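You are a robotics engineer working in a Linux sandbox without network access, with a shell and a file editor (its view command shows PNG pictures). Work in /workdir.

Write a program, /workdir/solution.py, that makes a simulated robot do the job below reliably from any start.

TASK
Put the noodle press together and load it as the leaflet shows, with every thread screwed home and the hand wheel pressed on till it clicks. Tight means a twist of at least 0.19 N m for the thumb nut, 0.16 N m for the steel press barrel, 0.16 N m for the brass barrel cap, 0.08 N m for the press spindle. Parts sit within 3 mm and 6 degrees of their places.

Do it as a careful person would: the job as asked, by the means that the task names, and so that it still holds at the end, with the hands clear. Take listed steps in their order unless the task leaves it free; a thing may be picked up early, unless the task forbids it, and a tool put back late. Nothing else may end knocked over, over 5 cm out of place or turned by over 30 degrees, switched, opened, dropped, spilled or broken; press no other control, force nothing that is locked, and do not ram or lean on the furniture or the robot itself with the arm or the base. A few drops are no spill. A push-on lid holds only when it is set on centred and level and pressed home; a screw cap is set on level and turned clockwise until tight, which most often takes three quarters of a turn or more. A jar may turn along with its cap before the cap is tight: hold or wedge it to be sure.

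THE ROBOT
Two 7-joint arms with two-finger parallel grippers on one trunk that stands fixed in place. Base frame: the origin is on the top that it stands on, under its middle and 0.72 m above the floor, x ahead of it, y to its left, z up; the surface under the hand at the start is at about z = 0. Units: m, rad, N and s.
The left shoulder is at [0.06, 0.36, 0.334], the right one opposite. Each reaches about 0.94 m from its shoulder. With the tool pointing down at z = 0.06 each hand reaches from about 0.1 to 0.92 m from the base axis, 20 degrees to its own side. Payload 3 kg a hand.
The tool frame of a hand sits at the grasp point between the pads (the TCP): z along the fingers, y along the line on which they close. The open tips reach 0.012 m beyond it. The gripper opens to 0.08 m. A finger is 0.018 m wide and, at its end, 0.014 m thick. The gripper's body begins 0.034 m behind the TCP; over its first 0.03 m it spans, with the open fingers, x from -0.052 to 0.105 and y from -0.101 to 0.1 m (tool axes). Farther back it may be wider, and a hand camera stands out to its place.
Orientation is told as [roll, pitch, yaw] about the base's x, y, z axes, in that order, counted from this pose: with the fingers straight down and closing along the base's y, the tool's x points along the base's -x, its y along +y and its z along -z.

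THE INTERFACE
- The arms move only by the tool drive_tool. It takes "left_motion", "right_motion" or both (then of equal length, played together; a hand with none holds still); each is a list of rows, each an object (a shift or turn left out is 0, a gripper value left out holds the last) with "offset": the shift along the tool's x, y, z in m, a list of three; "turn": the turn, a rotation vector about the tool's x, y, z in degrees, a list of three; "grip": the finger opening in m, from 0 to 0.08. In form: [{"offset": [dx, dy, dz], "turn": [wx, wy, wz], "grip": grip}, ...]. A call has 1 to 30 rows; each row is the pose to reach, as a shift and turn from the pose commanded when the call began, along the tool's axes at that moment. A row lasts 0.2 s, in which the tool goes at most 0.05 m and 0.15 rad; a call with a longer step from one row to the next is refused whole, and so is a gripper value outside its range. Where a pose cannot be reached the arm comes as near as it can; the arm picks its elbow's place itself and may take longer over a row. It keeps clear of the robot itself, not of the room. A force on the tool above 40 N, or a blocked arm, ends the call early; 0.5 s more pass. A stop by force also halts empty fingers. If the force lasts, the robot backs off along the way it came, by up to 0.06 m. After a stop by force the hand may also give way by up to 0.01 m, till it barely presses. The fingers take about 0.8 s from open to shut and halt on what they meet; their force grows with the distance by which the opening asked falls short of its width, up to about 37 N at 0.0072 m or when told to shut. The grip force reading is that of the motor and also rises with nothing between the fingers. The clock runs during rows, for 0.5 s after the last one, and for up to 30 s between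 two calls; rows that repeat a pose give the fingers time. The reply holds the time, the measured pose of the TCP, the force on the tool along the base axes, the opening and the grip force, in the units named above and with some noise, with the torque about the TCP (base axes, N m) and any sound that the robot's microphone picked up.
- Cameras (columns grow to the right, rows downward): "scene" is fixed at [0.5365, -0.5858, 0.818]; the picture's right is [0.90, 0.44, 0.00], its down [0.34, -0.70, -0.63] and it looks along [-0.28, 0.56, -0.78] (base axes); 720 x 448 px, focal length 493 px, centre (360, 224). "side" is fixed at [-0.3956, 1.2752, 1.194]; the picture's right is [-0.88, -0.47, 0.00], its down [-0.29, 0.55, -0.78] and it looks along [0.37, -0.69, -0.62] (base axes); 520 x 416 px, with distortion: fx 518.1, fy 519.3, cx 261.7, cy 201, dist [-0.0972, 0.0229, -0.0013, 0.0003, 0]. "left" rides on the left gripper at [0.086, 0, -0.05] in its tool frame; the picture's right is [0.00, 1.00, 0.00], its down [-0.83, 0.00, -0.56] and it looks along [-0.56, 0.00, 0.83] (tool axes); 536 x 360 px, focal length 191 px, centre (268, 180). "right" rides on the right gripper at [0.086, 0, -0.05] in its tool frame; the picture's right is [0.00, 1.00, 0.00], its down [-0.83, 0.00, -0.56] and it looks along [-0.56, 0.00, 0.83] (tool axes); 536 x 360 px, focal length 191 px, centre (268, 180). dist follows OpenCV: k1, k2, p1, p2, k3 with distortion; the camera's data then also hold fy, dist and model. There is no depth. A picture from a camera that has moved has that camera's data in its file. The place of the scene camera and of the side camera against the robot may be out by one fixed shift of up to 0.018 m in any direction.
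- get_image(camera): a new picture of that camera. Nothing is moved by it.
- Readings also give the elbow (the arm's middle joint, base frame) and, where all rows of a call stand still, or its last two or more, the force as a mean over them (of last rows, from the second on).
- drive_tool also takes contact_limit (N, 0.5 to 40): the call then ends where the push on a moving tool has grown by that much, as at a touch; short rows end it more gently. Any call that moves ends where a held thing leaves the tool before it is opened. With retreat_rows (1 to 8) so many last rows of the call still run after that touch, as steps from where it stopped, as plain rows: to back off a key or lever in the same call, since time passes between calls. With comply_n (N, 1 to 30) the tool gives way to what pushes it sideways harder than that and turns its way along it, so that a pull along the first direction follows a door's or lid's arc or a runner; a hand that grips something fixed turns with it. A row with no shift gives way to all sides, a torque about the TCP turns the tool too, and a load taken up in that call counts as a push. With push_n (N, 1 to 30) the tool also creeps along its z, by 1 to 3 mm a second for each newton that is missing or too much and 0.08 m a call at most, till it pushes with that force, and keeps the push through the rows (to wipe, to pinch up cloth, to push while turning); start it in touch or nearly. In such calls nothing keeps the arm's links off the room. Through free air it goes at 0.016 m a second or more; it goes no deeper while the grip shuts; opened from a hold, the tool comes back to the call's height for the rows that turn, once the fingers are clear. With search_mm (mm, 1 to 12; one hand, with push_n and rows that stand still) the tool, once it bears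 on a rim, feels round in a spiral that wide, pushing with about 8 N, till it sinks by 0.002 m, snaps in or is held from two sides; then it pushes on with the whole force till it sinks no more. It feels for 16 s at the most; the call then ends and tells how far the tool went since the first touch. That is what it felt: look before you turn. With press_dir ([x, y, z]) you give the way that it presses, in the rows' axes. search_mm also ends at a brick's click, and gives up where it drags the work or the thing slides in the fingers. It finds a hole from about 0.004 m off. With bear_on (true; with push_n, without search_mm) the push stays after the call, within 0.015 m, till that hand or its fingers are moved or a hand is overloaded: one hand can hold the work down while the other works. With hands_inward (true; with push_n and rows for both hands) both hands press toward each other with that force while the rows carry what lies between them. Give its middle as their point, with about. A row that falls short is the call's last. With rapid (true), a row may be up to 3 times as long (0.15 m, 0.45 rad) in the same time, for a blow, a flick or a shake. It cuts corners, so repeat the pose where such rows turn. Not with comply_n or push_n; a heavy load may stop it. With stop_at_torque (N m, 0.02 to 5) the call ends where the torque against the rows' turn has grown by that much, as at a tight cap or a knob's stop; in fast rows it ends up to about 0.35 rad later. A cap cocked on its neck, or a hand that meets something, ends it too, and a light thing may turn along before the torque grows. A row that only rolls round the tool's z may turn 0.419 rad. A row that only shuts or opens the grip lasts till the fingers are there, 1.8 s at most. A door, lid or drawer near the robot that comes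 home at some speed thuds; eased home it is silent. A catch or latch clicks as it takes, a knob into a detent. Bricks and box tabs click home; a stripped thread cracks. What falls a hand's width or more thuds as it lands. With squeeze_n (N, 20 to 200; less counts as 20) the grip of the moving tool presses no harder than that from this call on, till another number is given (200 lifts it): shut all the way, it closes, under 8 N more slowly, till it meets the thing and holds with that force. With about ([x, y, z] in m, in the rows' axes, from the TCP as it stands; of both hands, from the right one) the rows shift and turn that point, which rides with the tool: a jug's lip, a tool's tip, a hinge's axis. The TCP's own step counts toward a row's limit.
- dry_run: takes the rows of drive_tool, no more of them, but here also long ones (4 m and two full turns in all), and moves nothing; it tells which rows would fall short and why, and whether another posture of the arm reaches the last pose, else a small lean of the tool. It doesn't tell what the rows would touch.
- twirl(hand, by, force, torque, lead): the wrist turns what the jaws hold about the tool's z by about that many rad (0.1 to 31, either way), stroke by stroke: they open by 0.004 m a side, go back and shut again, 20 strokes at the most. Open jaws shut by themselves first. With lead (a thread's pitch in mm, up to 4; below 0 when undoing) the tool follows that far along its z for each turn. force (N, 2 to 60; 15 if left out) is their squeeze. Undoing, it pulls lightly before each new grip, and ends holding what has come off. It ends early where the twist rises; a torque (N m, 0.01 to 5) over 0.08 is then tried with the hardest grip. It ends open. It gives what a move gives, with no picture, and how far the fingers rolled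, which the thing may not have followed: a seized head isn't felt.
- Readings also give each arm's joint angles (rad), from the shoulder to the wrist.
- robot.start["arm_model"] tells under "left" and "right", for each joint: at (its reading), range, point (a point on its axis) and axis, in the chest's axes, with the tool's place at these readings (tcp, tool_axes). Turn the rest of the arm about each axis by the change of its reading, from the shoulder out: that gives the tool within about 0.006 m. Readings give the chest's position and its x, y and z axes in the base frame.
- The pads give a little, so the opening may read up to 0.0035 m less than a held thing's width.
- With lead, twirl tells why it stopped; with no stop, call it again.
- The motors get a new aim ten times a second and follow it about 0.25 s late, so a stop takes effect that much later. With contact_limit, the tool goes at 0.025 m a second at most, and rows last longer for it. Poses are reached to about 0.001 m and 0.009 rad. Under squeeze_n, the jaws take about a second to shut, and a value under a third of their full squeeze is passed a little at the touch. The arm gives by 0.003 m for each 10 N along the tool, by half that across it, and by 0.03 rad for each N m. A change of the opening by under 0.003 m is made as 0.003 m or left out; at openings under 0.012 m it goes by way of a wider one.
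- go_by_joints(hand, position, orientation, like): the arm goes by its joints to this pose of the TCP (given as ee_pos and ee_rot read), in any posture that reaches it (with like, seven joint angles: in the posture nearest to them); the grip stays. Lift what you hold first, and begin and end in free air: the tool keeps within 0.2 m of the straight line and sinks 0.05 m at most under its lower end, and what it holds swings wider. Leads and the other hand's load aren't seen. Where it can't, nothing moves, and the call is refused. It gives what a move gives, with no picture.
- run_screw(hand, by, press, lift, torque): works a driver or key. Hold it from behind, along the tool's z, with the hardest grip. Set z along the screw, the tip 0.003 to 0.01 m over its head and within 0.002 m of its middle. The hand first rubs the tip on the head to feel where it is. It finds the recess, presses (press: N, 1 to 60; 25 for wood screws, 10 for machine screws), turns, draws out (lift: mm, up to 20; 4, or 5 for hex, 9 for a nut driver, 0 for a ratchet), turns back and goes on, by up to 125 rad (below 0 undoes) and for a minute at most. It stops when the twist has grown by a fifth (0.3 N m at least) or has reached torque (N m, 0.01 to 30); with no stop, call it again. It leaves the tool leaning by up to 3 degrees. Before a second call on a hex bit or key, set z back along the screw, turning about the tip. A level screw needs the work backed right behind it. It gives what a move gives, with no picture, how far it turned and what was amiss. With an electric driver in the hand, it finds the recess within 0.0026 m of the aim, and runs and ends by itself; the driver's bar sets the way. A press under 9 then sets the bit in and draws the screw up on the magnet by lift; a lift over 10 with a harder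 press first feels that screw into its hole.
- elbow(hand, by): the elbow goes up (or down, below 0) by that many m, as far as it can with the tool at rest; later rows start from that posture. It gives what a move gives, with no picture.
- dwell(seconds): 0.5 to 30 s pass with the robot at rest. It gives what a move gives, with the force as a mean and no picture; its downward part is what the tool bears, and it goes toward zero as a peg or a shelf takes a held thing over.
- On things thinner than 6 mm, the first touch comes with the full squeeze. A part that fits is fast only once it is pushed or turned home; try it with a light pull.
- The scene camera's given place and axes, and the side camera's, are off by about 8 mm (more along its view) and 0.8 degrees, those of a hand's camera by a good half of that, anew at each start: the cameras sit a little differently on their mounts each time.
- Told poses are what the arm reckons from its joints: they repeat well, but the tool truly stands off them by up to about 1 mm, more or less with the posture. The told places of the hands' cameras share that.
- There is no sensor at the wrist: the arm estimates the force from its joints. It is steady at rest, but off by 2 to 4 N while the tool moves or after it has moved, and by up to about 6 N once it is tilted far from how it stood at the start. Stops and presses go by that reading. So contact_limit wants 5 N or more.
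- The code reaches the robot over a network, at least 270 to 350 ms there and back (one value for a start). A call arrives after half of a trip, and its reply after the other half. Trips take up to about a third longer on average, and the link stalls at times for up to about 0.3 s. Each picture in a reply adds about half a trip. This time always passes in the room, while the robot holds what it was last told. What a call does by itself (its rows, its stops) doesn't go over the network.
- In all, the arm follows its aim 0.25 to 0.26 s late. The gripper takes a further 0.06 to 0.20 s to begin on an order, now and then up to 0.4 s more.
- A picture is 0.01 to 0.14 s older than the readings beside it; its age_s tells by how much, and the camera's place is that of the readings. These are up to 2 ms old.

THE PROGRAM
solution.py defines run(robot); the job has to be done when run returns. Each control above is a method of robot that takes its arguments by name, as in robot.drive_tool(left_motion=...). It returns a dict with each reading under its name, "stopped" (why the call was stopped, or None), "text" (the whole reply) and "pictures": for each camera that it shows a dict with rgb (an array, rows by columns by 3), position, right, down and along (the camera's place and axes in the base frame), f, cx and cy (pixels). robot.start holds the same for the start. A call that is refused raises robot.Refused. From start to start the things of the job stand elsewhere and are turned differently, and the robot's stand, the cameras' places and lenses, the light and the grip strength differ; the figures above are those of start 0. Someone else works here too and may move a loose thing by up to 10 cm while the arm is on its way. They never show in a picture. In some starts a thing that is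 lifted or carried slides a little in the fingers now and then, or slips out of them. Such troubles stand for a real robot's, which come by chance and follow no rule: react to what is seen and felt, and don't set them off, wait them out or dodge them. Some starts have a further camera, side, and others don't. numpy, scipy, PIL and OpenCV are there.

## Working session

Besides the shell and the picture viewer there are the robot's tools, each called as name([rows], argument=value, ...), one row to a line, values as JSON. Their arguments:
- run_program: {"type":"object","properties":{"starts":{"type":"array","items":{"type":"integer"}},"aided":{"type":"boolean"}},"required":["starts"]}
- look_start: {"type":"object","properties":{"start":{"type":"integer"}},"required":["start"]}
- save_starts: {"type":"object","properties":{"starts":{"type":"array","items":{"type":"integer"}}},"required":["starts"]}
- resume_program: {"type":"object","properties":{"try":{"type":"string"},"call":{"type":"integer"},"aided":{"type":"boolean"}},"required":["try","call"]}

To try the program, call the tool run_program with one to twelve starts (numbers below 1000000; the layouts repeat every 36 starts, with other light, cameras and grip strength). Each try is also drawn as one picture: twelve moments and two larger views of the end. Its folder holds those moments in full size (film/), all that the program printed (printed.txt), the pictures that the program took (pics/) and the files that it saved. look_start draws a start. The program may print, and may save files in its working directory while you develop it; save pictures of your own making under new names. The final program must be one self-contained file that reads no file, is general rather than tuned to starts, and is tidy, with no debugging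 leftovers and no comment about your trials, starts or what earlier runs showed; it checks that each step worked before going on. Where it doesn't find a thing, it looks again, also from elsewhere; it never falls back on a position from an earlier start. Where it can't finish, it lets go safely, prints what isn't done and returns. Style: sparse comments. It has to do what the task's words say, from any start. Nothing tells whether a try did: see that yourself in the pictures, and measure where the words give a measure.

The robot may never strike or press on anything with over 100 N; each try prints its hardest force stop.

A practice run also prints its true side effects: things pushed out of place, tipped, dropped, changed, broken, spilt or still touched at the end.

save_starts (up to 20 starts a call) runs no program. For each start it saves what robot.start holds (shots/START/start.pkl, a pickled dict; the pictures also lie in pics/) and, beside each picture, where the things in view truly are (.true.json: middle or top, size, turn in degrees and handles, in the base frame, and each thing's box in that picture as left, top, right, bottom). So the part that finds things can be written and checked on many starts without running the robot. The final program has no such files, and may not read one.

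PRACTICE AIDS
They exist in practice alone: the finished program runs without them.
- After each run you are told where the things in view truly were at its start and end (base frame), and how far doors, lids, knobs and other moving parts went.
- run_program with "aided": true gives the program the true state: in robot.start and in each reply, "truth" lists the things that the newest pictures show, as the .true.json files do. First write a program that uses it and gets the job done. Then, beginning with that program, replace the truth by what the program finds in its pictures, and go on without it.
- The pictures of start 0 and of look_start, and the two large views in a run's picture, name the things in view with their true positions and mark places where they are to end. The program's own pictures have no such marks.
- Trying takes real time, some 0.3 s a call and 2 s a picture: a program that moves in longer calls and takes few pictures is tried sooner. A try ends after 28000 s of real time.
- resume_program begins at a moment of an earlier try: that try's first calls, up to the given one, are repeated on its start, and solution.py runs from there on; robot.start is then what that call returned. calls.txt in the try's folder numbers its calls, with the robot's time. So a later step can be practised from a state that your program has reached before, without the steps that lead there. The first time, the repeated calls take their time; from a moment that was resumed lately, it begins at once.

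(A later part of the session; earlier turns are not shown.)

```bash
cd /workdir; cat > tmp/plot.py <<'E'
import pickle,numpy as np,cv2
T=pickle.load(open('tmp/T.pkl','rb'))
col={'press leg':(128,128,128),'green catch dish':(0,160,0),'blue press bridge':(200,100,0),'pierced brass die':(0,200,220),'red seal ring':(0,0,255),'rice dough plug':(200,200,200),'wooden piston':(50,110,180),'thumb nut':(0,170,230),'steel press barrel':(90,90,90),'brass barrel cap':(0,140,200),'press spindle':(255,0,255),'black hand wheel':(0,0,0),'leaflet':(220,220,220),'pan support':(30,30,30),'leg rack':(30,90,150)}
S=250
W,H=int(1.4*S),int(0.85*S)
img=np.full((H*9,W*4,3),255,np.uint8)
def P(s,x,y): return (int((s%4)*W+(0.6-y)*S), int((s//4)*H+(0.75-x)*S))
for s in range(36):
    cv2.rectangle(img,P(s,0.75,0.6),P(s,-0.1,-0.8),(0,0,0))
    cv2.putText(img,str(s),P(s,0.68,0.58),0,0.5,(0,0,0))
    for y in (.36,-.36): cv2.circle(img,P(s,.06,y),int(.07*S),(180,180,180))
for n in ['leaflet']+[k for k in T if k!='leaflet']:
    for s,t in T[n]:
        c=t['centre'];sz=t['size'];a=np.radians(t['yaw'])
        if n in('leaflet','blue press bridge','press leg','pan support','leg rack'):
            R=np.array([[np.cos(a),-np.sin(a)],[np.sin(a),np.cos(a)]])
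            pts=[P(s,*(np.array(c[:2])+R@np.array([i*sz[0]/2,j*sz[1]/2]))) for i,j in((1,1),(1,-1),(-1,-1),(-1,1))]
            cv2.fillPoly(img,[np.array(pts)],col[n])
        else: cv2.circle(img,P(s,*c[:2]),int(sz[0]/2*S)+1,col[n],-1)
cv2.imwrite('tmp/lay.png',img)
for s,t in T['press spindle']: print(s,t['centre'],t['yaw'],t['tilt'],t['foot_top_z'])
E
python3 tmp/plot.py
```

```text
0 [0.221, 0.336, 0.011] -13.0 80 [-0.007, 0.029]
1 [0.344, 0.248, 0.011] -55.0 80 [-0.007, 0.029]
2 [0.288, -0.071, 0.011] 75.0 80 [-0.007, 0.029]
3 [0.186, 0.239, 0.011] 115.0 80 [-0.01, 0.031]
4 [0.327, 0.136, 0.011] 164.0 80 [-0.007, 0.029]
5 [0.509, -0.152, 0.011] -149.0 80 [-0.007, 0.029]
6 [0.322, 0.024, 0.015] -32.0 99 [-0.002, 0.032]
7 [0.433, 0.16, 0.011] 167.0 80 [-0.007, 0.029]
8 [0.553, 0.222, 0.011] 10.0 80 [-0.007, 0.029]
9 [0.279, 0.359, 0.011] 101.0 80 [-0.007, 0.029]
10 [0.442, 0.124, 0.011] 38.0 80 [-0.006, 0.029]
11 [0.529, 0.255, 0.011] -44.0 80 [-0.007, 0.029]
12 [0.162, -0.017, 0.011] 167.0 80 [-0.01, 0.031]
13 [0.498, 0.226, 0.011] -68.0 80 [-0.007, 0.029]
14 [0.298, 0.102, 0.014] 150.0 96 [-0.004, 0.032]
15 [0.44, 0.134, 0.011] -175.0 80 [-0.007, 0.029]
16 [0.51, 0.01, 0.011] 161.0 80 [-0.007, 0.029]
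17 [0.169, 0.107, 0.011] -140.0 80 [-0.01, 0.031]
18 [0.436, 0.224, 0.011] -173.0 80 [-0.007, 0.029]
19 [0.09, 0.202, 0.011] 38.0 80 [-0.007, 0.029]
20 [0.071, 0.216, 0.011] 121.0 80 [-0.01, 0.031]
21 [0.51, 0.307, 0.011] 151.0 80 [-0.007, 0.029]
22 [0.093, 0.147, 0.011] 17.0 80 [-0.007, 0.029]
23 [0.454, 0.201, 0.011] -39.0 80 [-0.012, 0.033]
24 [0.297, 0.302, 0.011] -135.0 80 [-0.01, 0.031]
25 [0.207, 0.246, 0.011] 119.0 80 [-0.007, 0.029]
26 [0.243, -0.131, 0.011] -25.0 80 [-0.007, 0.029]
27 [0.253, 0.19, 0.011] 98.0 80 [-0.007, 0.029]
28 [0.518, 0.359, 0.011] 4.0 80 [-0.007, 0.029]
29 [0.533, 0.157, 0.011] 179.0 80 [-0.007, 0.029]
30 [0.478, 0.347, 0.011] -138.0 80 [-0.007, 0.029]
31 [0.159, -0.009, 0.011] 176.0 80 [-0.01, 0.031]
32 [0.527, 0.141, 0.011] -132.0 80 [-0.007, 0.029]
33 [0.224, 0.157, 0.011] 94.0 80 [-0.01, 0.031]
34 [0.375, -0.197, 0.011] -23.0 80 [-0.007, 0.029]
35 [0.273, 0.406, 0.011] -58.0 80 [-0.007, 0.029]
```

View /workdir/tmp/lay.png

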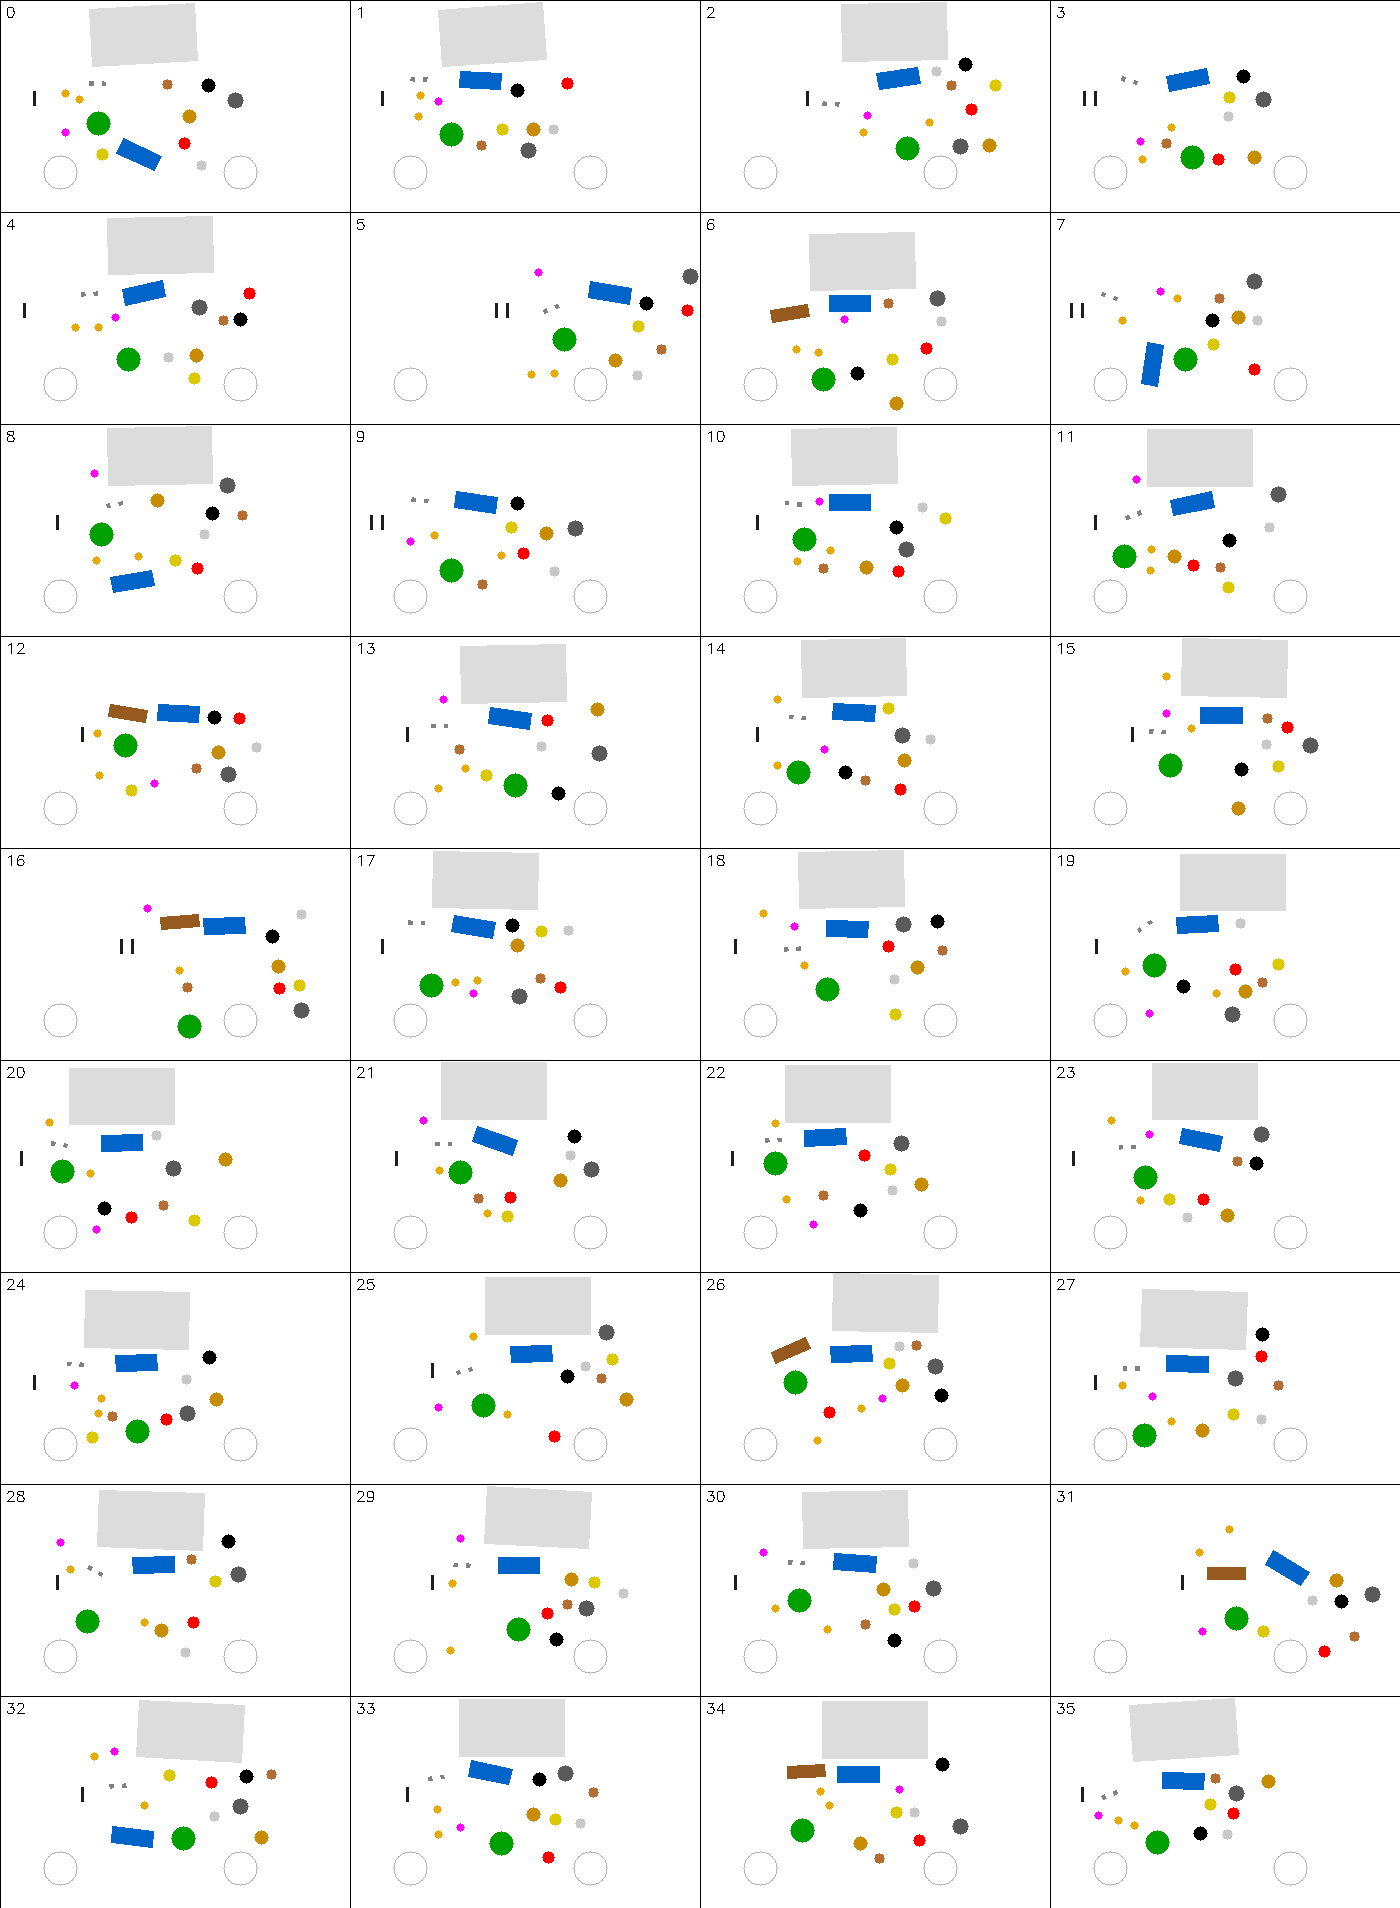

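look_start(start=4)

```text
t: 0.0
left_ee_pos: [0.4675, 0.4831, 0.2968]
left_ee_rot: [0.002, 0.0, -0.002]
left_wrist_force: [0.0, 0.0, 0.0]
left_torque: [0.0, 0.0, 0.0]
left_opening: 0.0801
left_gripper_force: 0.2
left_joint angles: [-0.297, -0.325, 0.003, 2.517, 0.0, 0.949, -0.295]
left_elbow: [0.038, 0.3529, 0.6598]
right_ee_pos: [0.5876, -0.0938, 0.2728]
right_ee_rot: [0.0, -0.002, 0.0]
right_wrist_force: [0.0, 0.0, 0.0]
right_torque: [0.0, 0.0, 0.0]
right_opening: 0.0801
right_gripper_force: 0.2
right_joint angles: [0.386, 0.187, 0.086, 1.986, -0.019, 0.969, 0.48]
right_elbow: [0.187, -0.3011, 0.629]
chest position: [-0.0, -0.0001, 0.3338]
chest axes: [[1.0, 0.0, 0.0], [0.0, 1.0, 0.0], [0.0, 0.0, 1.0]]
head pan, tilt: [-0.145, 1.138]
pictures: runs/003_start4/pics/000_scene.png, runs/003_start4/pics/000_right.png, runs/003_start4/pics/000_left.png, runs/003_start4/pics/000_side.png
```

```bash
cd /workdir; ls -R runs; python3 -c "
from PIL import Image
im=Image.open('runs/003_start4/pics/000_scene.png'); im.resize((1440,896),Image.LANCZOS).save('tmp/a.png')"; cat shots/6/pics/000_scene.true.json | head -c 600
```

```text
runs:
003_start4

runs/003_start4:
pics

runs/003_start4/pics:
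000_left.json
000_left.png
000_right.json
000_right.png
000_scene.json
000_scene.png
000_side.json
000_side.png
{"time_s": 0.0, "things": [{"name": "press leg", "centre": [0.335, 0.29, 0.048], "size": [0.014, 0.014, 0.086], "yaw": -81.0, "tilt": 0, "foot_top_z": [0.005, 0.091], "box": [466, 137, 473, 166]}, {"name": "press leg", "centre": [0.343, 0.24, 0.048], "size": [0.014, 0.014, 0.086], "yaw": -81.0, "tilt": 0, "foot_top_z": [0.005, 0.091], "box": [461, 148, 468, 163]}, {"name": "green catch dish", "centre": [0.079, 0.108, 0.011], "size": [0.088, 0.088, 0.022], "yaw": -89.0, "tilt": 0, "foot_top_z": [0.0, 0.022], "box": [312, 159, 351, 186]}, {"name": "blue press bridge", "centre": [0.385, 0.0, 0.01
```

View /workdir/tmp/a.png

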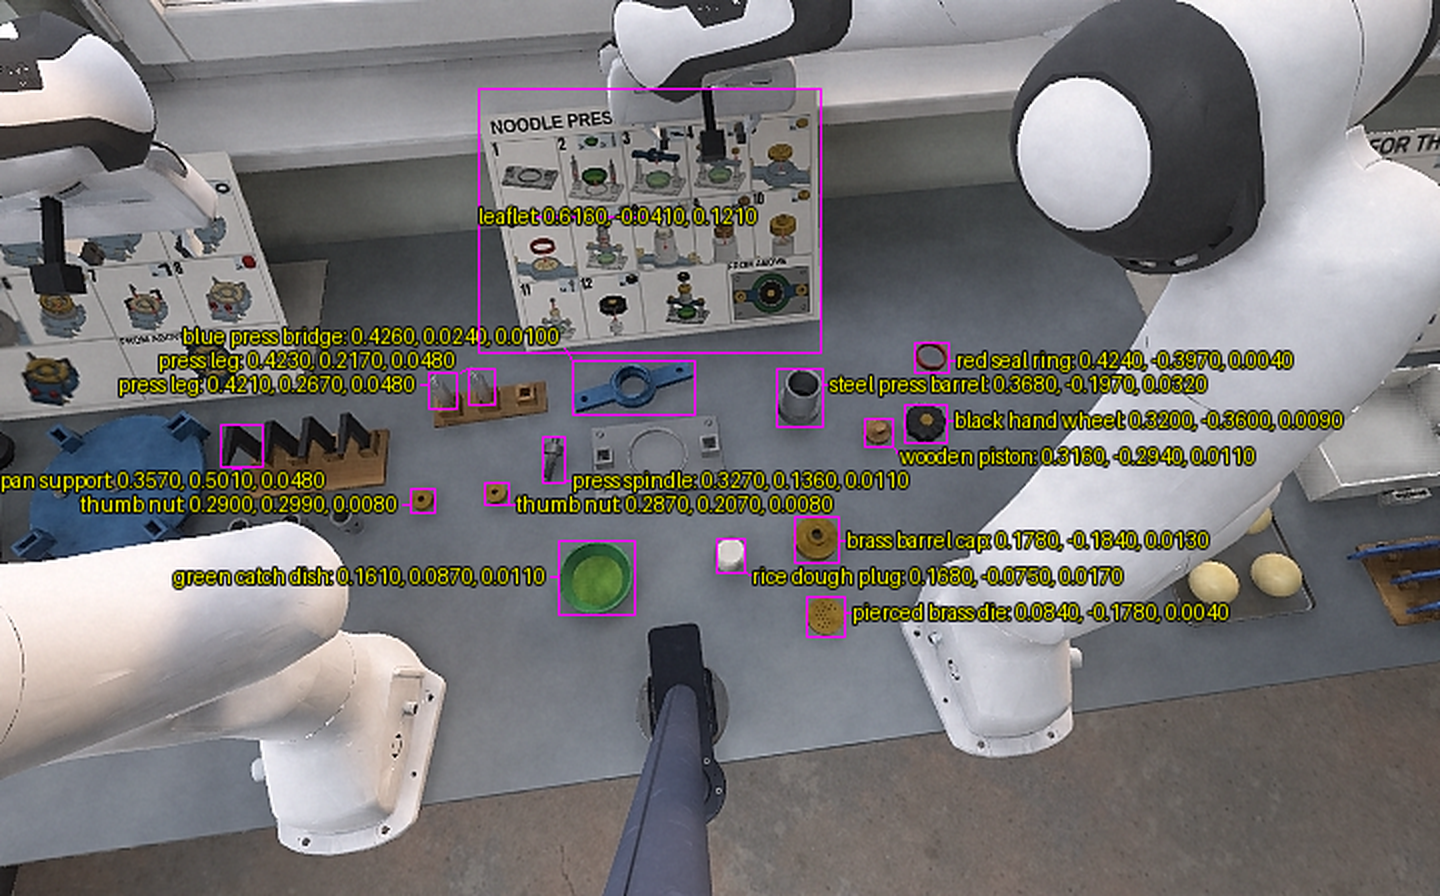

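```bash
cd /workdir; cat > solution.py <<'E'
import numpy as np, pickle, os, time
from scipy.spatial.transform import Rotation as Rot
R0=np.diag([-1.,1,-1])
def Rof(rpy): return Rot.from_euler('xyz',rpy).as_matrix()@R0
class B:
    def __init__(s,robot): s.r=robot; s.last=robot.start; s.shots=[]
    def pose(s,h): return np.array(s.last[h+'_ee_pos']),Rof(s.last[h+'_ee_rot'])
    def move(s,h,p,R,grip=None,**kw):
        for _ in range(4):
            p0,Rc=s.pose(h)
            d=Rc.T@(np.array(p)-p0); w=Rot.from_matrix(Rc.T@R).as_rotvec()
            n=int(max(np.linalg.norm(d)/0.045,np.linalg.norm(w)/0.14))+1
            m=min(n,30)
            rows=[dict(offset=list(d*(i+1)/n),turn=list(np.degrees(w)*(i+1)/n)) for i in range(m)]
            if grip is not None:
                for r in rows: r['grip']=grip
            t=time.time()
            s.last=s.r.drive_tool(**{h+'_motion':rows},**kw)
            print('move',h,np.round(p,3),s.last[h+'_ee_pos'],s.last[h+'_ee_rot'],s.last['stopped'],list(s.last.get('pictures',{})),round(time.time()-t,2),s.last['t'])
            if m==n: break
    def shot(s,h,tag):
        r=s.r.get_image(camera=h)
        s.shots.append(dict(tag=tag,pic=r['pictures'][h],read={k:v for k,v in r.items() if k!='pictures'},last={k:v for k,v in s.last.items() if k!='pictures'}))
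        return r
def run(robot):
    print(os.getcwd(),os.listdir('.'),[x for x in dir(robot) if x[0]!='_'])
    b=B(robot)
    b.move('left',[0.35,0.40,0.32],Rof([0,0,0]))
    print(b.last['text'])
    b.move('right',[0.33,0.03,0.28],Rof([0,0,0]))
    r=b.shot('right','over'); print(r['text'])
    for tag,p,yaw in [('base',[0.30,0.04,0.08],0),('base2',[0.30,0.04,0.08],1.2),('cap',[0.285,-0.158,0.05],0.5),('piston',[0.39,-0.071,0.07],0.0),('wheel',[0.40,-0.235,0.045],0.0),('barrel',[0.35,-0.34,0.095],0),('ring',[0.177,-0.137,0.04],1.3),('bridge',[0.15,0.044,0.07],1.3)]:
        p0,R=b.pose('right')
        b.move('right',[p0[0],p0[1],max(p0[2],0.13)],R)
        b.move('right',[p[0],p[1],0.13],Rof([0,0,yaw]))
        b.move('right',p,Rof([0,0,yaw]))
        b.shot('right',tag)
    b.move('right',[0.25,-0.05,0.25],Rof([0,0,1.0]))
    b.move('right',[0.4,-0.36,0.3],Rof([0,0,0]))
    for tag,p,yaw in [('legs',[0.40,0.21,0.125],0),('spindle',[0.30,0.30,0.05],0.0),('dish',[0.257,0.17,0.07],-0.7),('die',[0.132,0.16,0.05],-1.3)]:
        p0,R=b.pose('left')
        b.move('left',[p0[0],p0[1],max(p0[2],0.15)],R)
        b.move('left',[p[0],p[1],0.15],Rof([0,0,yaw]))
        b.move('left',p,Rof([0,0,yaw]))
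        b.shot('left',tag)
    pickle.dump(b.shots,open('shots.pkl','wb'))
E
```

```text
(no output)
```

run_program(starts=[0])

```text
start 0: the program ran to its end; ended at 59 s after 53 calls; force stops 0; side effects: none; picture: runs/004_start0/film.png
truly, at the start (base frame, m): press leg middle [0.416, 0.234, 0.048], turned -91.0 degrees; press leg middle [0.415, 0.184, 0.048], turned -91.0 degrees; green catch dish middle [0.257, 0.207, 0.011], turned 97.0 degrees; blue press bridge middle [0.131, 0.044, 0.01], turned 65.0 degrees; pierced brass die middle [0.132, 0.192, 0.004], turned -177.0 degrees; red seal ring middle [0.177, -0.137, 0.004], turned 112.0 degrees; rice dough plug middle [0.09, -0.206, 0.017], turned -176.0 degrees; wooden piston middle [0.411, -0.071, 0.011], turned 120.0 degrees; thumb nut middle [0.377, 0.338, 0.008], turned -34.0 degrees; thumb nut middle [0.353, 0.281, 0.008], turned -72.0 degrees; steel press barrel middle [0.35, -0.34, 0.032], turned -34.0 degrees; brass barrel cap middle [0.285, -0.158, 0.013], turned 107.0 degrees; press spindle middle [0.221, 0.336, 0.011], turned -13.0 degrees; black hand wheel middle [0.41, -0.235, 0.009], turned -149.0 degrees; leaflet middle [0.61, 0.027, 0.121], turned -87.0 degrees; pan support middle [0.357, 0.463, 0.048], turned 0.0 degrees
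truly, at the end (base frame, m): press leg middle [0.416, 0.234, 0.048], turned -91.0 degrees; press leg middle [0.415, 0.184, 0.048], turned -91.0 degrees; green catch dish middle [0.257, 0.207, 0.011], turned 97.0 degrees; blue press bridge middle [0.131, 0.044, 0.01], turned 65.0 degrees; red seal ring middle [0.177, -0.137, 0.004], turned 112.0 degrees; rice dough plug middle [0.09, -0.206, 0.017], turned -176.0 degrees; wooden piston middle [0.411, -0.071, 0.011], turned 120.0 degrees; thumb nut middle [0.377, 0.338, 0.008], turned -34.0 degrees; thumb nut middle [0.353, 0.281, 0.008], turned -72.0 degrees; steel press barrel middle [0.35, -0.34, 0.032], turned -34.0 degrees; brass barrel cap middle [0.285, -0.158, 0.013], turned 107.0 degrees; press spindle middle [0.221, 0.336, 0.011], turned -13.0 degrees; black hand wheel middle [0.41, -0.235, 0.009], turned -149.0 degrees; pan support middle [0.357, 0.419, 0.048], turned 0.0 degrees; leg rack middle [0.415, 0.184, 0.011], turned -91.0 degrees; air sleeve middle [0.27, 0.435, 0.018], turned 90.0 degrees
 22.8
move right [ 0.39  -0.071  0.13 ] [0.3897, -0.0709, 0.1297] [0.0, -0.003, 0.002] None [] 0.87 24.5
move right [ 0.4   -0.235  0.13 ] [0.3999, -0.2357, 0.1301] [0.003, -0.002, 0.004] None [] 1.43 26.1
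move right [ 0.4   -0.235  0.045] [0.3993, -0.2343, 0.0453] [-0.005, 0.004, -0.005] None [] 0.95 27.2
move right [ 0.399 -0.234  0.13 ] [0.3994, -0.2349, 0.13] [-0.003, 0.0, -0.005] None [] 1.05 28.9
move right [ 0.35 -0.34  0.13] [0.3503, -0.34, 0.13] [0.002, 0.002, -0.002] None [] 1.81 31.3
move right [ 0.35  -0.34   0.095] [0.35, -0.3399, 0.0949] [-0.002, 0.001, -0.003] None [] 0.9 32.3
move right [ 0.35 -0.34  0.13] [0.3499, -0.3404, 0.1298] [0.0, 0.0, -0.003] None [] 1.05 33.8
move right [ 0.177 -0.137  0.13 ] [0.3122, -0.2955, 0.1299] [-0.002, 0.003, 0.288] None [] 1.55 35.6
move right [ 0.177 -0.137  0.04 ] [0.3121, -0.2954, 0.1301] [-0.002, 0.003, 0.288] None [] 0.77 36.6
move right [ 0.312 -0.295  0.13 ] [0.3121, -0.2954, 0.1301] [-0.002, 0.003, 0.288] None [] 0.89 38.1
move right [0.15  0.044 0.13 ] [0.3121, -0.2954, 0.1301] [-0.002, 0.003, 0.288] None [] 0.94 39.1
move right [0.15  0.044 0.07 ] [0.3121, -0.2954, 0.1301] [-0.002, 0.003, 0.288] None [] 0.84 40.1
move right [ 0.25 -0.05  0.25] [0.3121, -0.2954, 0.1301] [-0.002, 0.003, 0.288] None [] 1.0 41.5
move right [ 0.4  -0.36  0.3 ] [0.3219, -0.303, 0.1491] [0.0, 0.002, 0.26] None [] 0.8 42.5
move left [0.35 0.4  0.32] [0.35, 0.4, 0.32] [0.002, 0.0, 0.001] None [] 0.94 43.5
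move left [0.4  0.21 0.15] [0.3998, 0.2092, 0.1506] [0.003, 0.001, 0.002] None [] 1.57 45.5
move left [0.4   0.21  0.125] [0.3994, 0.2099, 0.1252] [-0.007, -0.002, -0.007] None [] 0.76 46.5
move left [0.399 0.21  0.15 ] [0.4004, 0.2101, 0.1499] [-0.007, -0.004, -0.007] None [] 0.94 48.0
move left [0.3  0.3  0.15] [0.3122, 0.2885, 0.1503] [-0.002, -0.002, 0.002] None [] 2.25 50.9
move left [0.3  0.3  0.05] [0.3109, 0.2897, 0.1388] [-0.004, -0.002, 0.002] None [] 0.75 51.9
move left [0.311 0.29  0.15 ] [0.3103, 0.2898, 0.1502] [-0.002, -0.002, 0.0] None [] 0.73 53.3
move left [0.257 0.17  0.15 ] [0.309, 0.2845, 0.1501] [-0.002, -0.002, -0.024] None [] 0.82 54.4
move left [0.257 0.17  0.07 ] [0.309, 0.2845, 0.15] [-0.002, 0.0, -0.024] None [] 0.65 55.4
move left [0.309 0.284 0.15 ] [0.309, 0.2845, 0.15] [-0.002, 0.0, -0.024] None [] 0.75 56.8
move left [0.132 0.16  0.15 ] [0.309, 0.2845, 0.15] [-0.002, 0.0, -0.024] None [] 0.67 57.8
move left [0.132 0.16  0.05 ] [0.309, 0.2845, 0.15] [-0.002, 0.0, -0.024] None [] 0.65 58.9
```

```bash
cd /workdir; ls -R runs/004_start0 | head -50; cat runs/004_start0/printed.txt | cut -c1-260 | head -70; cat runs/004_start0/calls.txt | cut -c1-150 | head -8
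```

```text
runs/004_start0:
calls.txt
film
film.png
pics
printed.txt
shots.pkl
solution.py

runs/004_start0/film:
00_0s.png
01_5s.png
02_12s.png
03_18s.png
04_24s.png
05_31s.png
06_37s.png
07_43s.png
08_48s.png
09_53s.png
10_59s.png
11_59s.png

runs/004_start0/pics:
000_left.json
000_left.png
000_right.json
000_right.png
000_scene.json
000_scene.png
000_side.json
000_side.png
003_right.json
003_right.png
008_right.json
008_right.png
013_right.json
013_right.png
018_right.json
018_right.png
022_right.json
022_right.png
027_right.json
027_right.png
032_right.json
032_right.png
037_right.json
037_right.png
041_right.json
041_right.png
/workdir/runs/004_start0 ['.link', 'solution.py', 'printed.txt', 'pics'] ['Refused', 'start']
move left [0.35 0.4  0.32] [0.3498, 0.4003, 0.3201] [0.004, -0.005, 0.002] None [] 1.03 1.5
t: 1.5
left_ee_pos: [0.3498, 0.4003, 0.3201]
left_ee_rot: [0.004, -0.005, 0.002]
left_wrist_force: [2.1, 0.9, 1.2]
left_torque: [0.04, 0.27, -0.03]
left_opening: 0.08
left_gripper_force: 0.1
left_joint angles: [-0.19, -0.845, 0.051, 2.829, 0.038, 1.152, -0.169]
left_elbow: [-0.117, 0.3221, 0.6059]
right_ee_pos: [0.596, 0.0814, 0.2574]
right_ee_rot: [0.0, 0.0, 0.0]
right_wrist_force: [0.4, 0.0, -0.3]
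right_torque: [0.05, 0.07, 0.14]
right_opening: 0.08
right_gripper_force: 0.1
right_joint angles: [0.639, 0.517, 0.063, 1.534, -0.035, 1.091, 0.709]
right_elbow: [0.2401, -0.2202, 0.5679]
left joints allow a turn about the tool's z of: [4.538, -3.142]
chest position: [0.0, 0.0002, 0.334]
chest axes: [[1.0, 0.0, 0.0], [0.0, 1.0, 0.0], [0.0, 0.0, 1.0]]
move right [0.33 0.03 0.28] [0.3298, 0.0294, 0.2799] [0.002, -0.003, 0.0] None [] 1.34 3.7
taken
move right [0.33  0.029 0.28 ] [0.33, 0.0295, 0.2799] [0.0, 0.0, 0.0] None [] 0.64 5.2
move right [0.3  0.04 0.13] [0.2995, 0.0408, 0.13] [0.0, 0.0, 0.0] None [] 1.06 6.8
move right [0.3  0.04 0.08] [0.3007, 0.0396, 0.0802] [0.0, 0.0, 0.0] None [] 0.77 8.0
move right [0.301 0.04  0.13 ] [0.3006, 0.0394, 0.1304] [0.002, 0.0, 0.0] None [] 0.86 9.7
move right [0.3  0.04 0.13] [0.2998, 0.0399, 0.1297] [0.002, 0.0, 1.206] None [] 1.7 12.3
move right [0.3  0.04 0.08] [0.3005, 0.0404, 0.0799] [0.0, 0.002, 1.194] None [] 0.94 13.5
move right [0.3  0.04 0.13] [0.3003, 0.0395, 0.1304] [0.0, 0.0, 1.194] None [] 0.86 15.2
move right [ 0.285 -0.158  0.13 ] [0.2843, -0.1575, 0.1293] [-0.002, -0.003, 0.501] None [] 1.1 17.0
move right [ 0.285 -0.158  0.05 ] [0.2854, -0.1578, 0.0512] [-0.004, 0.004, 0.495] None [] 0.74 18.2
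move right [ 0.285 -0.158  0.13 ] [0.2853, -0.1582, 0.1296] [0.0, 0.0, 0.494] None [] 0.85 19.9
move right [ 0.39  -0.071  0.13 ] [0.3899, -0.0708, 0.1293] [-0.002, 0.003, 0.004] None [] 1.01 21.6
move right [ 0.39  -0.071  0.07 ] [0.3901, -0.0709, 0.0702] [-0.001, -0.002, 0.002] None [] 0.72 22.8
move right [ 0.39  -0.071  0.13 ] [0.3897, -0.0709, 0.1297] [0.0, -0.003, 0.002] None [] 0.87 24.5
move right [ 0.4   -0.235  0.13 ] [0.3999, -0.2357, 0.1301] [0.003, -0.002, 0.004] None [] 1.43 26.1
move right [ 0.4   -0.235  0.045] [0.3993, -0.2343, 0.0453] [-0.005, 0.004, -0.005] None [] 0.95 27.2
move right [ 0.399 -0.234  0.13 ] [0.3994, -0.2349, 0.13] [-0.003, 0.0, -0.005] None [] 1.05 28.9
move right [ 0.35 -0.34  0.13] [0.3503, -0.34, 0.13] [0.002, 0.002, -0.002] None [] 1.81 31.3
move right [ 0.35  -0.34   0.095] [0.35, -0.3399, 0.0949] [-0.002, 0.001, -0.003] None [] 0.9 32.3
move right [ 0.35 -0.34  0.13] [0.3499, -0.3404, 0.1298] [0.0, 0.0, -0.003] None [] 1.05 33.8
move right [ 0.177 -0.137  0.13 ] [0.3122, -0.2955, 0.1299] [-0.002, 0.003, 0.288] None [] 1.55 35.6
move right [ 0.177 -0.137  0.04 ] [0.3121, -0.2954, 0.1301] [-0.002, 0.003, 0.288] None [] 0.77 36.6
move right [ 0.312 -0.295  0.13 ] [0.3121, -0.2954, 0.1301] [-0.002, 0.003, 0.288] None [] 0.89 38.1
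move right [0.15  0.044 0.13 ] [0.3121, -0.2954, 0.1301] [-0.002, 0.003, 0.288] None [] 0.94 39.1
move right [0.15  0.044 0.07 ] [0.3121, -0.2954, 0.1301] [-0.002, 0.003, 0.288] None [] 0.84 40.1
move right [ 0.25 -0.05  0.25] [0.3121, -0.2954, 0.1301] [-0.002, 0.003, 0.288] None [] 1.0 41.5
move right [ 0.4  -0.36  0.3 ] [0.3219, -0.303, 0.1491] [0.0, 0.002, 0.26] None [] 0.8 42.5
move left [0.35 0.4  0.32] [0.35, 0.4, 0.32] [0.002, 0.0, 0.001] None [] 0.94 43.5
move left [0.4  0.21 0.15] [0.3998, 0.2092, 0.1506] [0.003, 0.001, 0.002] None [] 1.57 45.5
move left [0.4   0.21  0.125] [0.3994, 0.2099, 0.1252] [-0.007, -0.002, -0.007] None [] 0.76 46.5
move left [0.399 0.21  0.15 ] [0.4004, 0.2101, 0.1499] [-0.007, -0.004, -0.007] None [] 0.94 48.0
move left [0.3  0.3  0.15] [0.3122, 0.2885, 0.1503] [-0.002, -0.002, 0.002] None [] 2.25 50.9
move left [0.3  0.3  0.05] [0.3109, 0.2897, 0.1388] [-0.004, -0.002, 0.002] None [] 0.75 51.9
move left [0.311 0.29  0.15 ] [0.3103, 0.2898, 0.1502] [-0.002, -0.002, 0.0] None [] 0.73 53.3
move left [0.257 0.17  0.15 ] [0.309, 0.2845, 0.1501] [-0.002, -0.002, -0.024] None [] 0.82 54.4
move left [0.257 0.17  0.07 ] [0.309, 0.2845, 0.15] [-0.002, 0.0, -0.024] None [] 0.65 55.4
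move left [0.309 0.284 0.15 ] [0.309, 0.2845, 0.15] [-0.002, 0.0, -0.024] None [] 0.75 56.8
move left [0.132 0.16  0.15 ] [0.309, 0.2845, 0.15] [-0.002, 0.0, -0.024] None [] 0.67 57.8
move left [0.132 0.16  0.05 ] [0.309, 0.2845, 0.15] [-0.002, 0.0, -0.024] None [] 0.65 58.9
1 1.5 s drive_tool
2 3.7 s drive_tool
3 4.0 s get_image
4 5.2 s drive_tool
5 6.8 s drive_tool
6 8.0 s drive_tool
7 8.3 s get_image
8 9.7 s drive_tool
```

View /workdir/runs/004_start0/film.png

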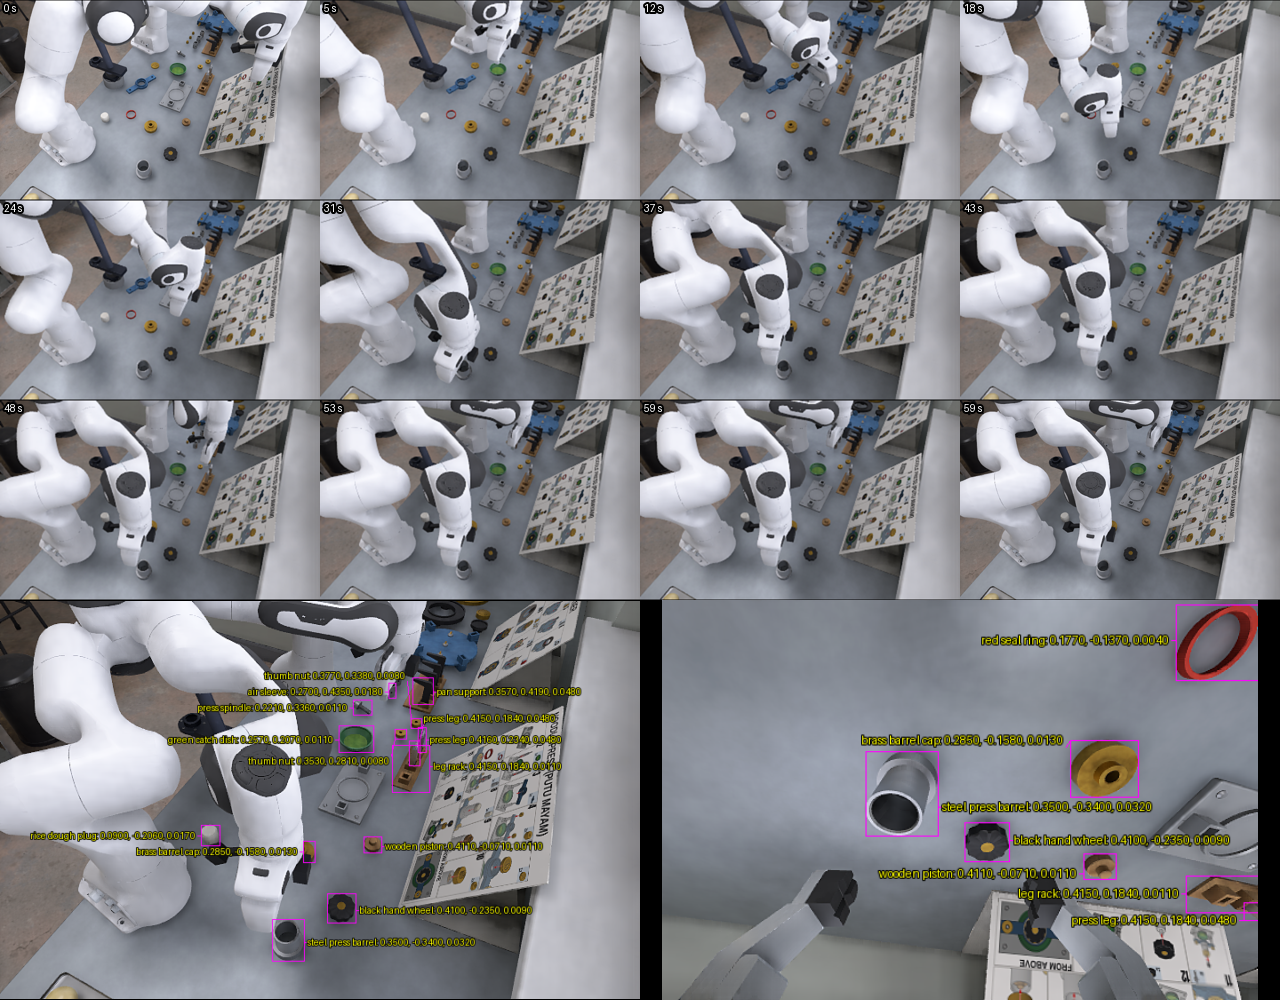

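```bash
cd /workdir; cat > tmp/mont.py <<'E'
import sys
from PIL import Image, ImageDraw
def mont(files,out,cols=2,scale=1.0,crop=None):
    ims=[Image.open(f).convert('RGB') for f in files]
    if crop: ims=[im.crop(crop) for im in ims]
    w,h=[int(v*scale) for v in ims[0].size]
    W=Image.new('RGB',(w*cols,h*((len(ims)+cols-1)//cols)))
    for k,im in enumerate(ims):
        t=im.resize((w,h),Image.LANCZOS); ImageDraw.Draw(t).text((3,3),files[k].split('/')[-1],fill=(255,255,0))
        W.paste(t,((k%cols)*w,(k//cols)*h))
    W.save(out)
if __name__=='__main__':
    a=sys.argv
    crop=None if a[4]=='-' else tuple(map(int,a[4].split(',')))
    mont(a[5:],a[1],int(a[2]),float(a[3]),crop)
E
cd runs/004_start0/pics; ls *.png; python3 /workdir/tmp/mont.py /workdir/tmp/a.png 2 1.4 - 003_right.png 008_right.png 013_right.png 018_right.png 027_right.png 032_right.png
```

```text
000_left.png
000_right.png
000_scene.png
000_side.png
003_right.png
008_right.png
013_right.png
018_right.png
022_right.png
027_right.png
032_right.png
037_right.png
041_right.png
048_left.png
053_left.png
058_left.png
063_left.png
```

View /workdir/tmp/a.png

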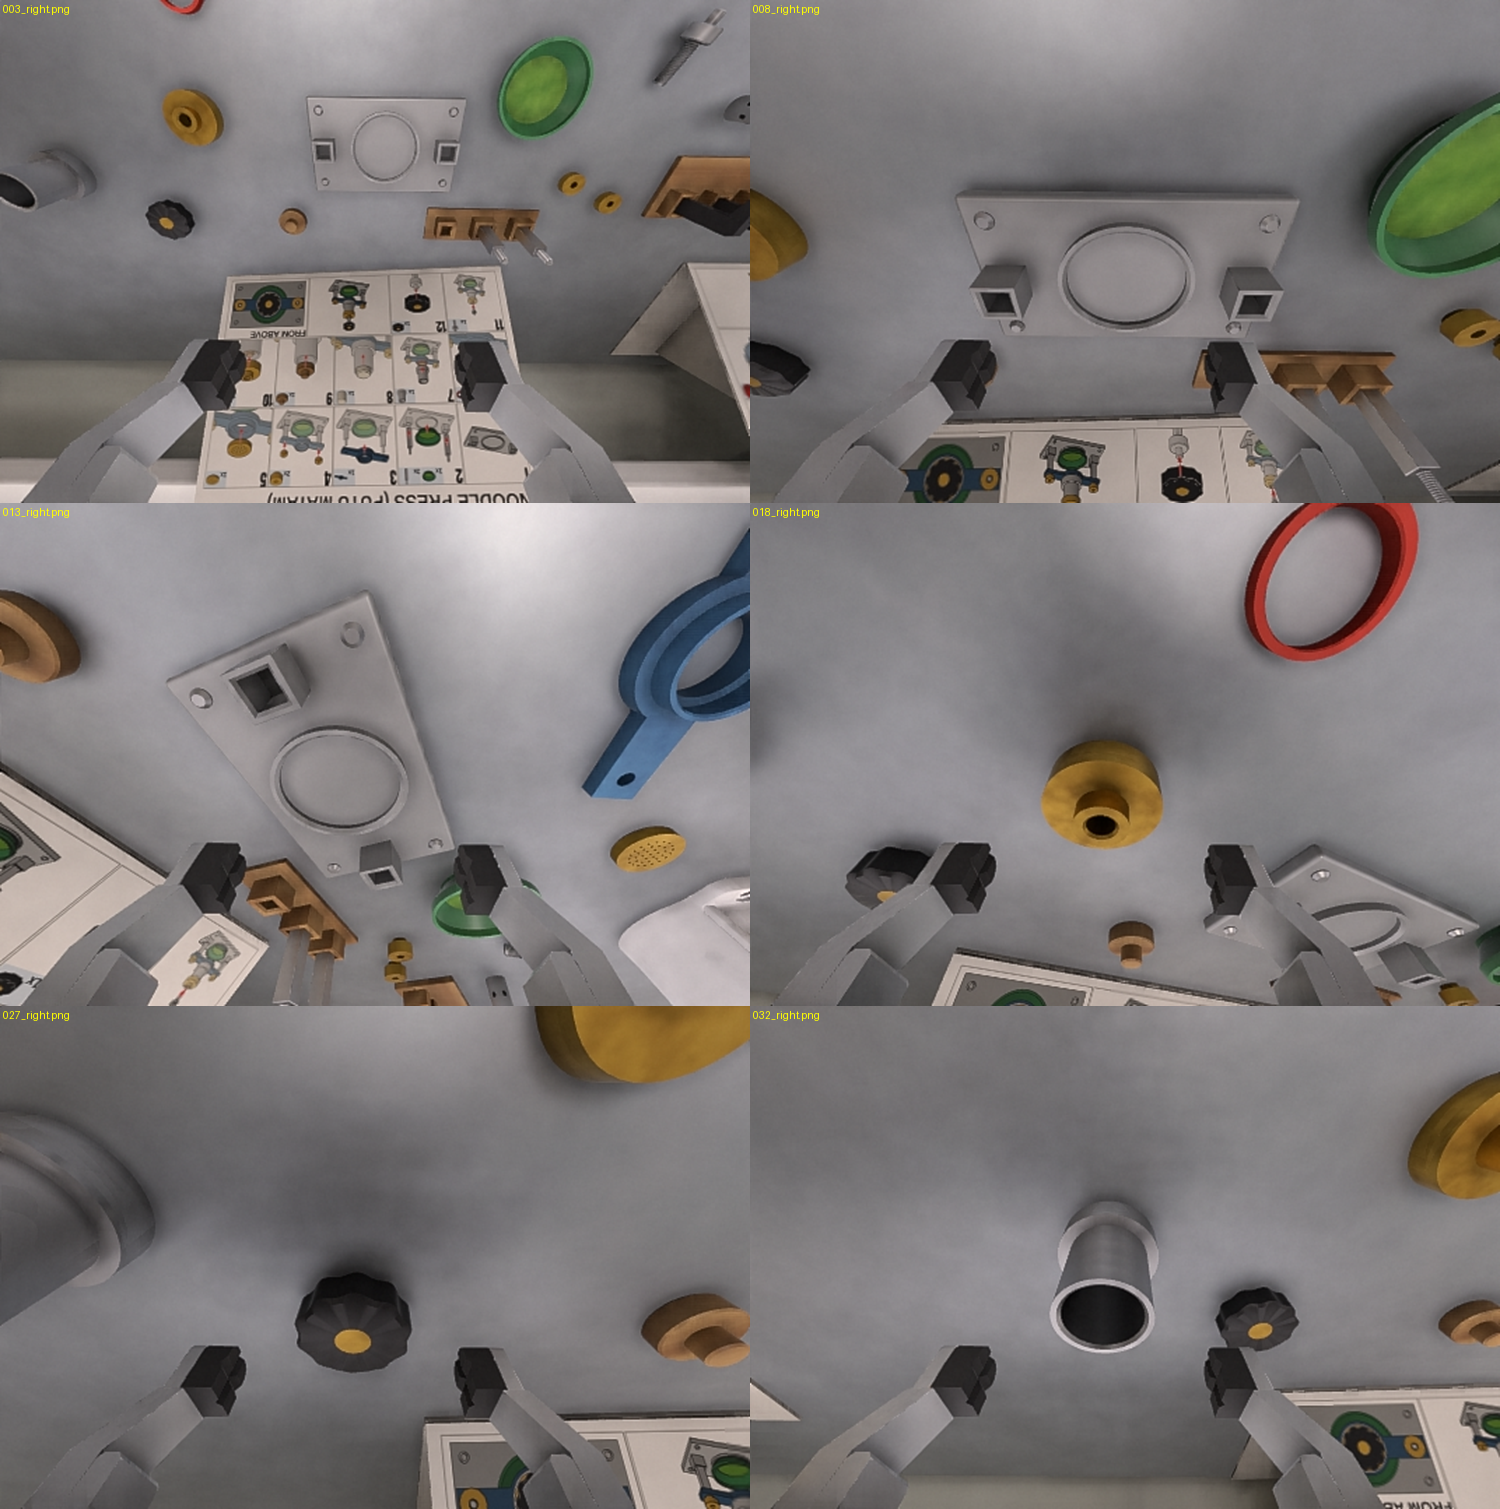

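```bash
cd /workdir; mkdir -p dev; cat > dev/kin.py <<'E'
import numpy as np
from scipy.spatial.transform import Rotation

DOWN = np.diag([-1.0, 1.0, -1.0])
MIRROR = np.diag([1.0, -1.0, 1.0])
UPPER, FORE, CRANK, WRIST, HAND = 0.316, 0.384, 0.0825, 0.088, 0.207


def turn(axis, angle):
    """Rotation matrices about x (0), y (1) or z (2) for an array of angles."""
    angle = np.asarray(angle, float)
    out = np.zeros(angle.shape + (3, 3))
    i, j = (axis + 1) % 3, (axis + 2) % 3
    out[..., axis, axis] = 1
    out[..., i, i] = out[..., j, j] = np.cos(angle)
    out[..., j, i] = np.sin(angle)
    out[..., i, j] = -np.sin(angle)
    return out


class Chain:
    def __init__(self, side, start):
        model = start['arm_model'][side]
        self.flip = MIRROR if side == 'left' else np.eye(3)
        self.shoulder = np.array(start['chest position']) + model['point'][0]
        self.low, self.high = np.array(model['range']).T

    def frames(self, q):
        q = np.atleast_2d(q)
        upper = turn(2, q[:, 0]) @ turn(1, q[:, 1]) @ turn(2, q[:, 2])
        elbow = upper @ [CRANK, 0, UPPER]
        fore = upper @ turn(1, q[:, 3])
        wrist = elbow + fore @ [-CRANK, 0, FORE]
        roll = fore @ turn(2, q[:, 4])
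        head = roll @ turn(1, q[:, 5])
        tool = head @ turn(2, q[:, 6])
        tcp = wrist + head @ [-WRIST, 0, HAND]
        return upper, elbow, fore, wrist, roll, head, tool, tcp
E
cat > tmp/t1.py <<'E'
import sys,pickle; sys.path.insert(0,'dev')
from kin import *
np.set_printoptions(precision=4,suppress=True)
for s in (0,5,31):
    d=pickle.load(open(f'shots/{s}/start.pkl','rb'))
    for h in ('left','right'):
        c=Chain(h,d); q=d['arm_model'][h]['at']
        up,el,fo,wr,ro,he,to,tcp=c.frames(q)
        print(s,h,c.shoulder,c.flip@tcp[0]+c.shoulder,d[h+'_ee_pos'],c.flip@el[0]+c.shoulder,d[h+'_elbow'],(c.flip@to[0]@c.flip).ravel())
print({(tuple(pickle.load(open(f'shots/{s}/start.pkl','rb'))['arm_model'][h]['point'][0])) for s in range(36) for h in('left','right')})
E
python3 tmp/t1.py
```

```text
0 left [0.06   0.3602 0.334 ] [0.5011 0.4811 0.3116] [0.5009, 0.481, 0.3115] [0.0627 0.3618 0.6606] [0.0631, 0.3619, 0.6609] [-1.     -0.0015  0.0002 -0.0015  1.      0.0011 -0.0002  0.0011 -1.    ]
0 right [ 0.06   -0.3598  0.334 ] [0.596  0.0813 0.2575] [0.596, 0.0814, 0.2575] [ 0.2396 -0.2203  0.5684] [0.2401, -0.2202, 0.5679] [-1.      0.0002  0.0003  0.0002  1.      0.0005 -0.0003  0.0005 -1.    ]
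5 left [0.0599 0.36   0.3339] [ 0.5601 -0.0406  0.3552] [0.5601, -0.0403, 0.3552] [0.1915 0.2624 0.6164] [0.1908, 0.2619, 0.6171] [-1.     -0.0019 -0.001  -0.0019  1.     -0.0026  0.001  -0.0026 -1.    ]
5 right [ 0.0599 -0.36    0.3339] [ 0.0678 -0.7798  0.3468] [0.0682, -0.7798, 0.3469] [ 0.0559 -0.3131  0.6571] [0.0561, -0.3131, 0.6571] [-1.      0.0053  0.0033  0.0053  1.      0.0003 -0.0033  0.0004 -1.    ]
31 left [0.0602 0.36   0.334 ] [ 0.5755 -0.069   0.2668] [0.5753, -0.0687, 0.2669] [0.2233 0.2331 0.5869] [0.2229, 0.2331, 0.587] [-1.      0.0003 -0.0004  0.0003  1.      0.0008  0.0004  0.0008 -1.    ]
31 right [ 0.0602 -0.36    0.334 ] [ 0.3395 -0.4681  0.3277] [0.3395, -0.4678, 0.3278] [-0.1076 -0.3135  0.6103] [-0.1079, -0.3141, 0.61] [-1.     -0.0027 -0.0028 -0.0027  1.     -0.0017  0.0028 -0.0017 -1.    ]
{(0.06, 0.36, 0.0), (0.06, -0.36, 0.0)}
```

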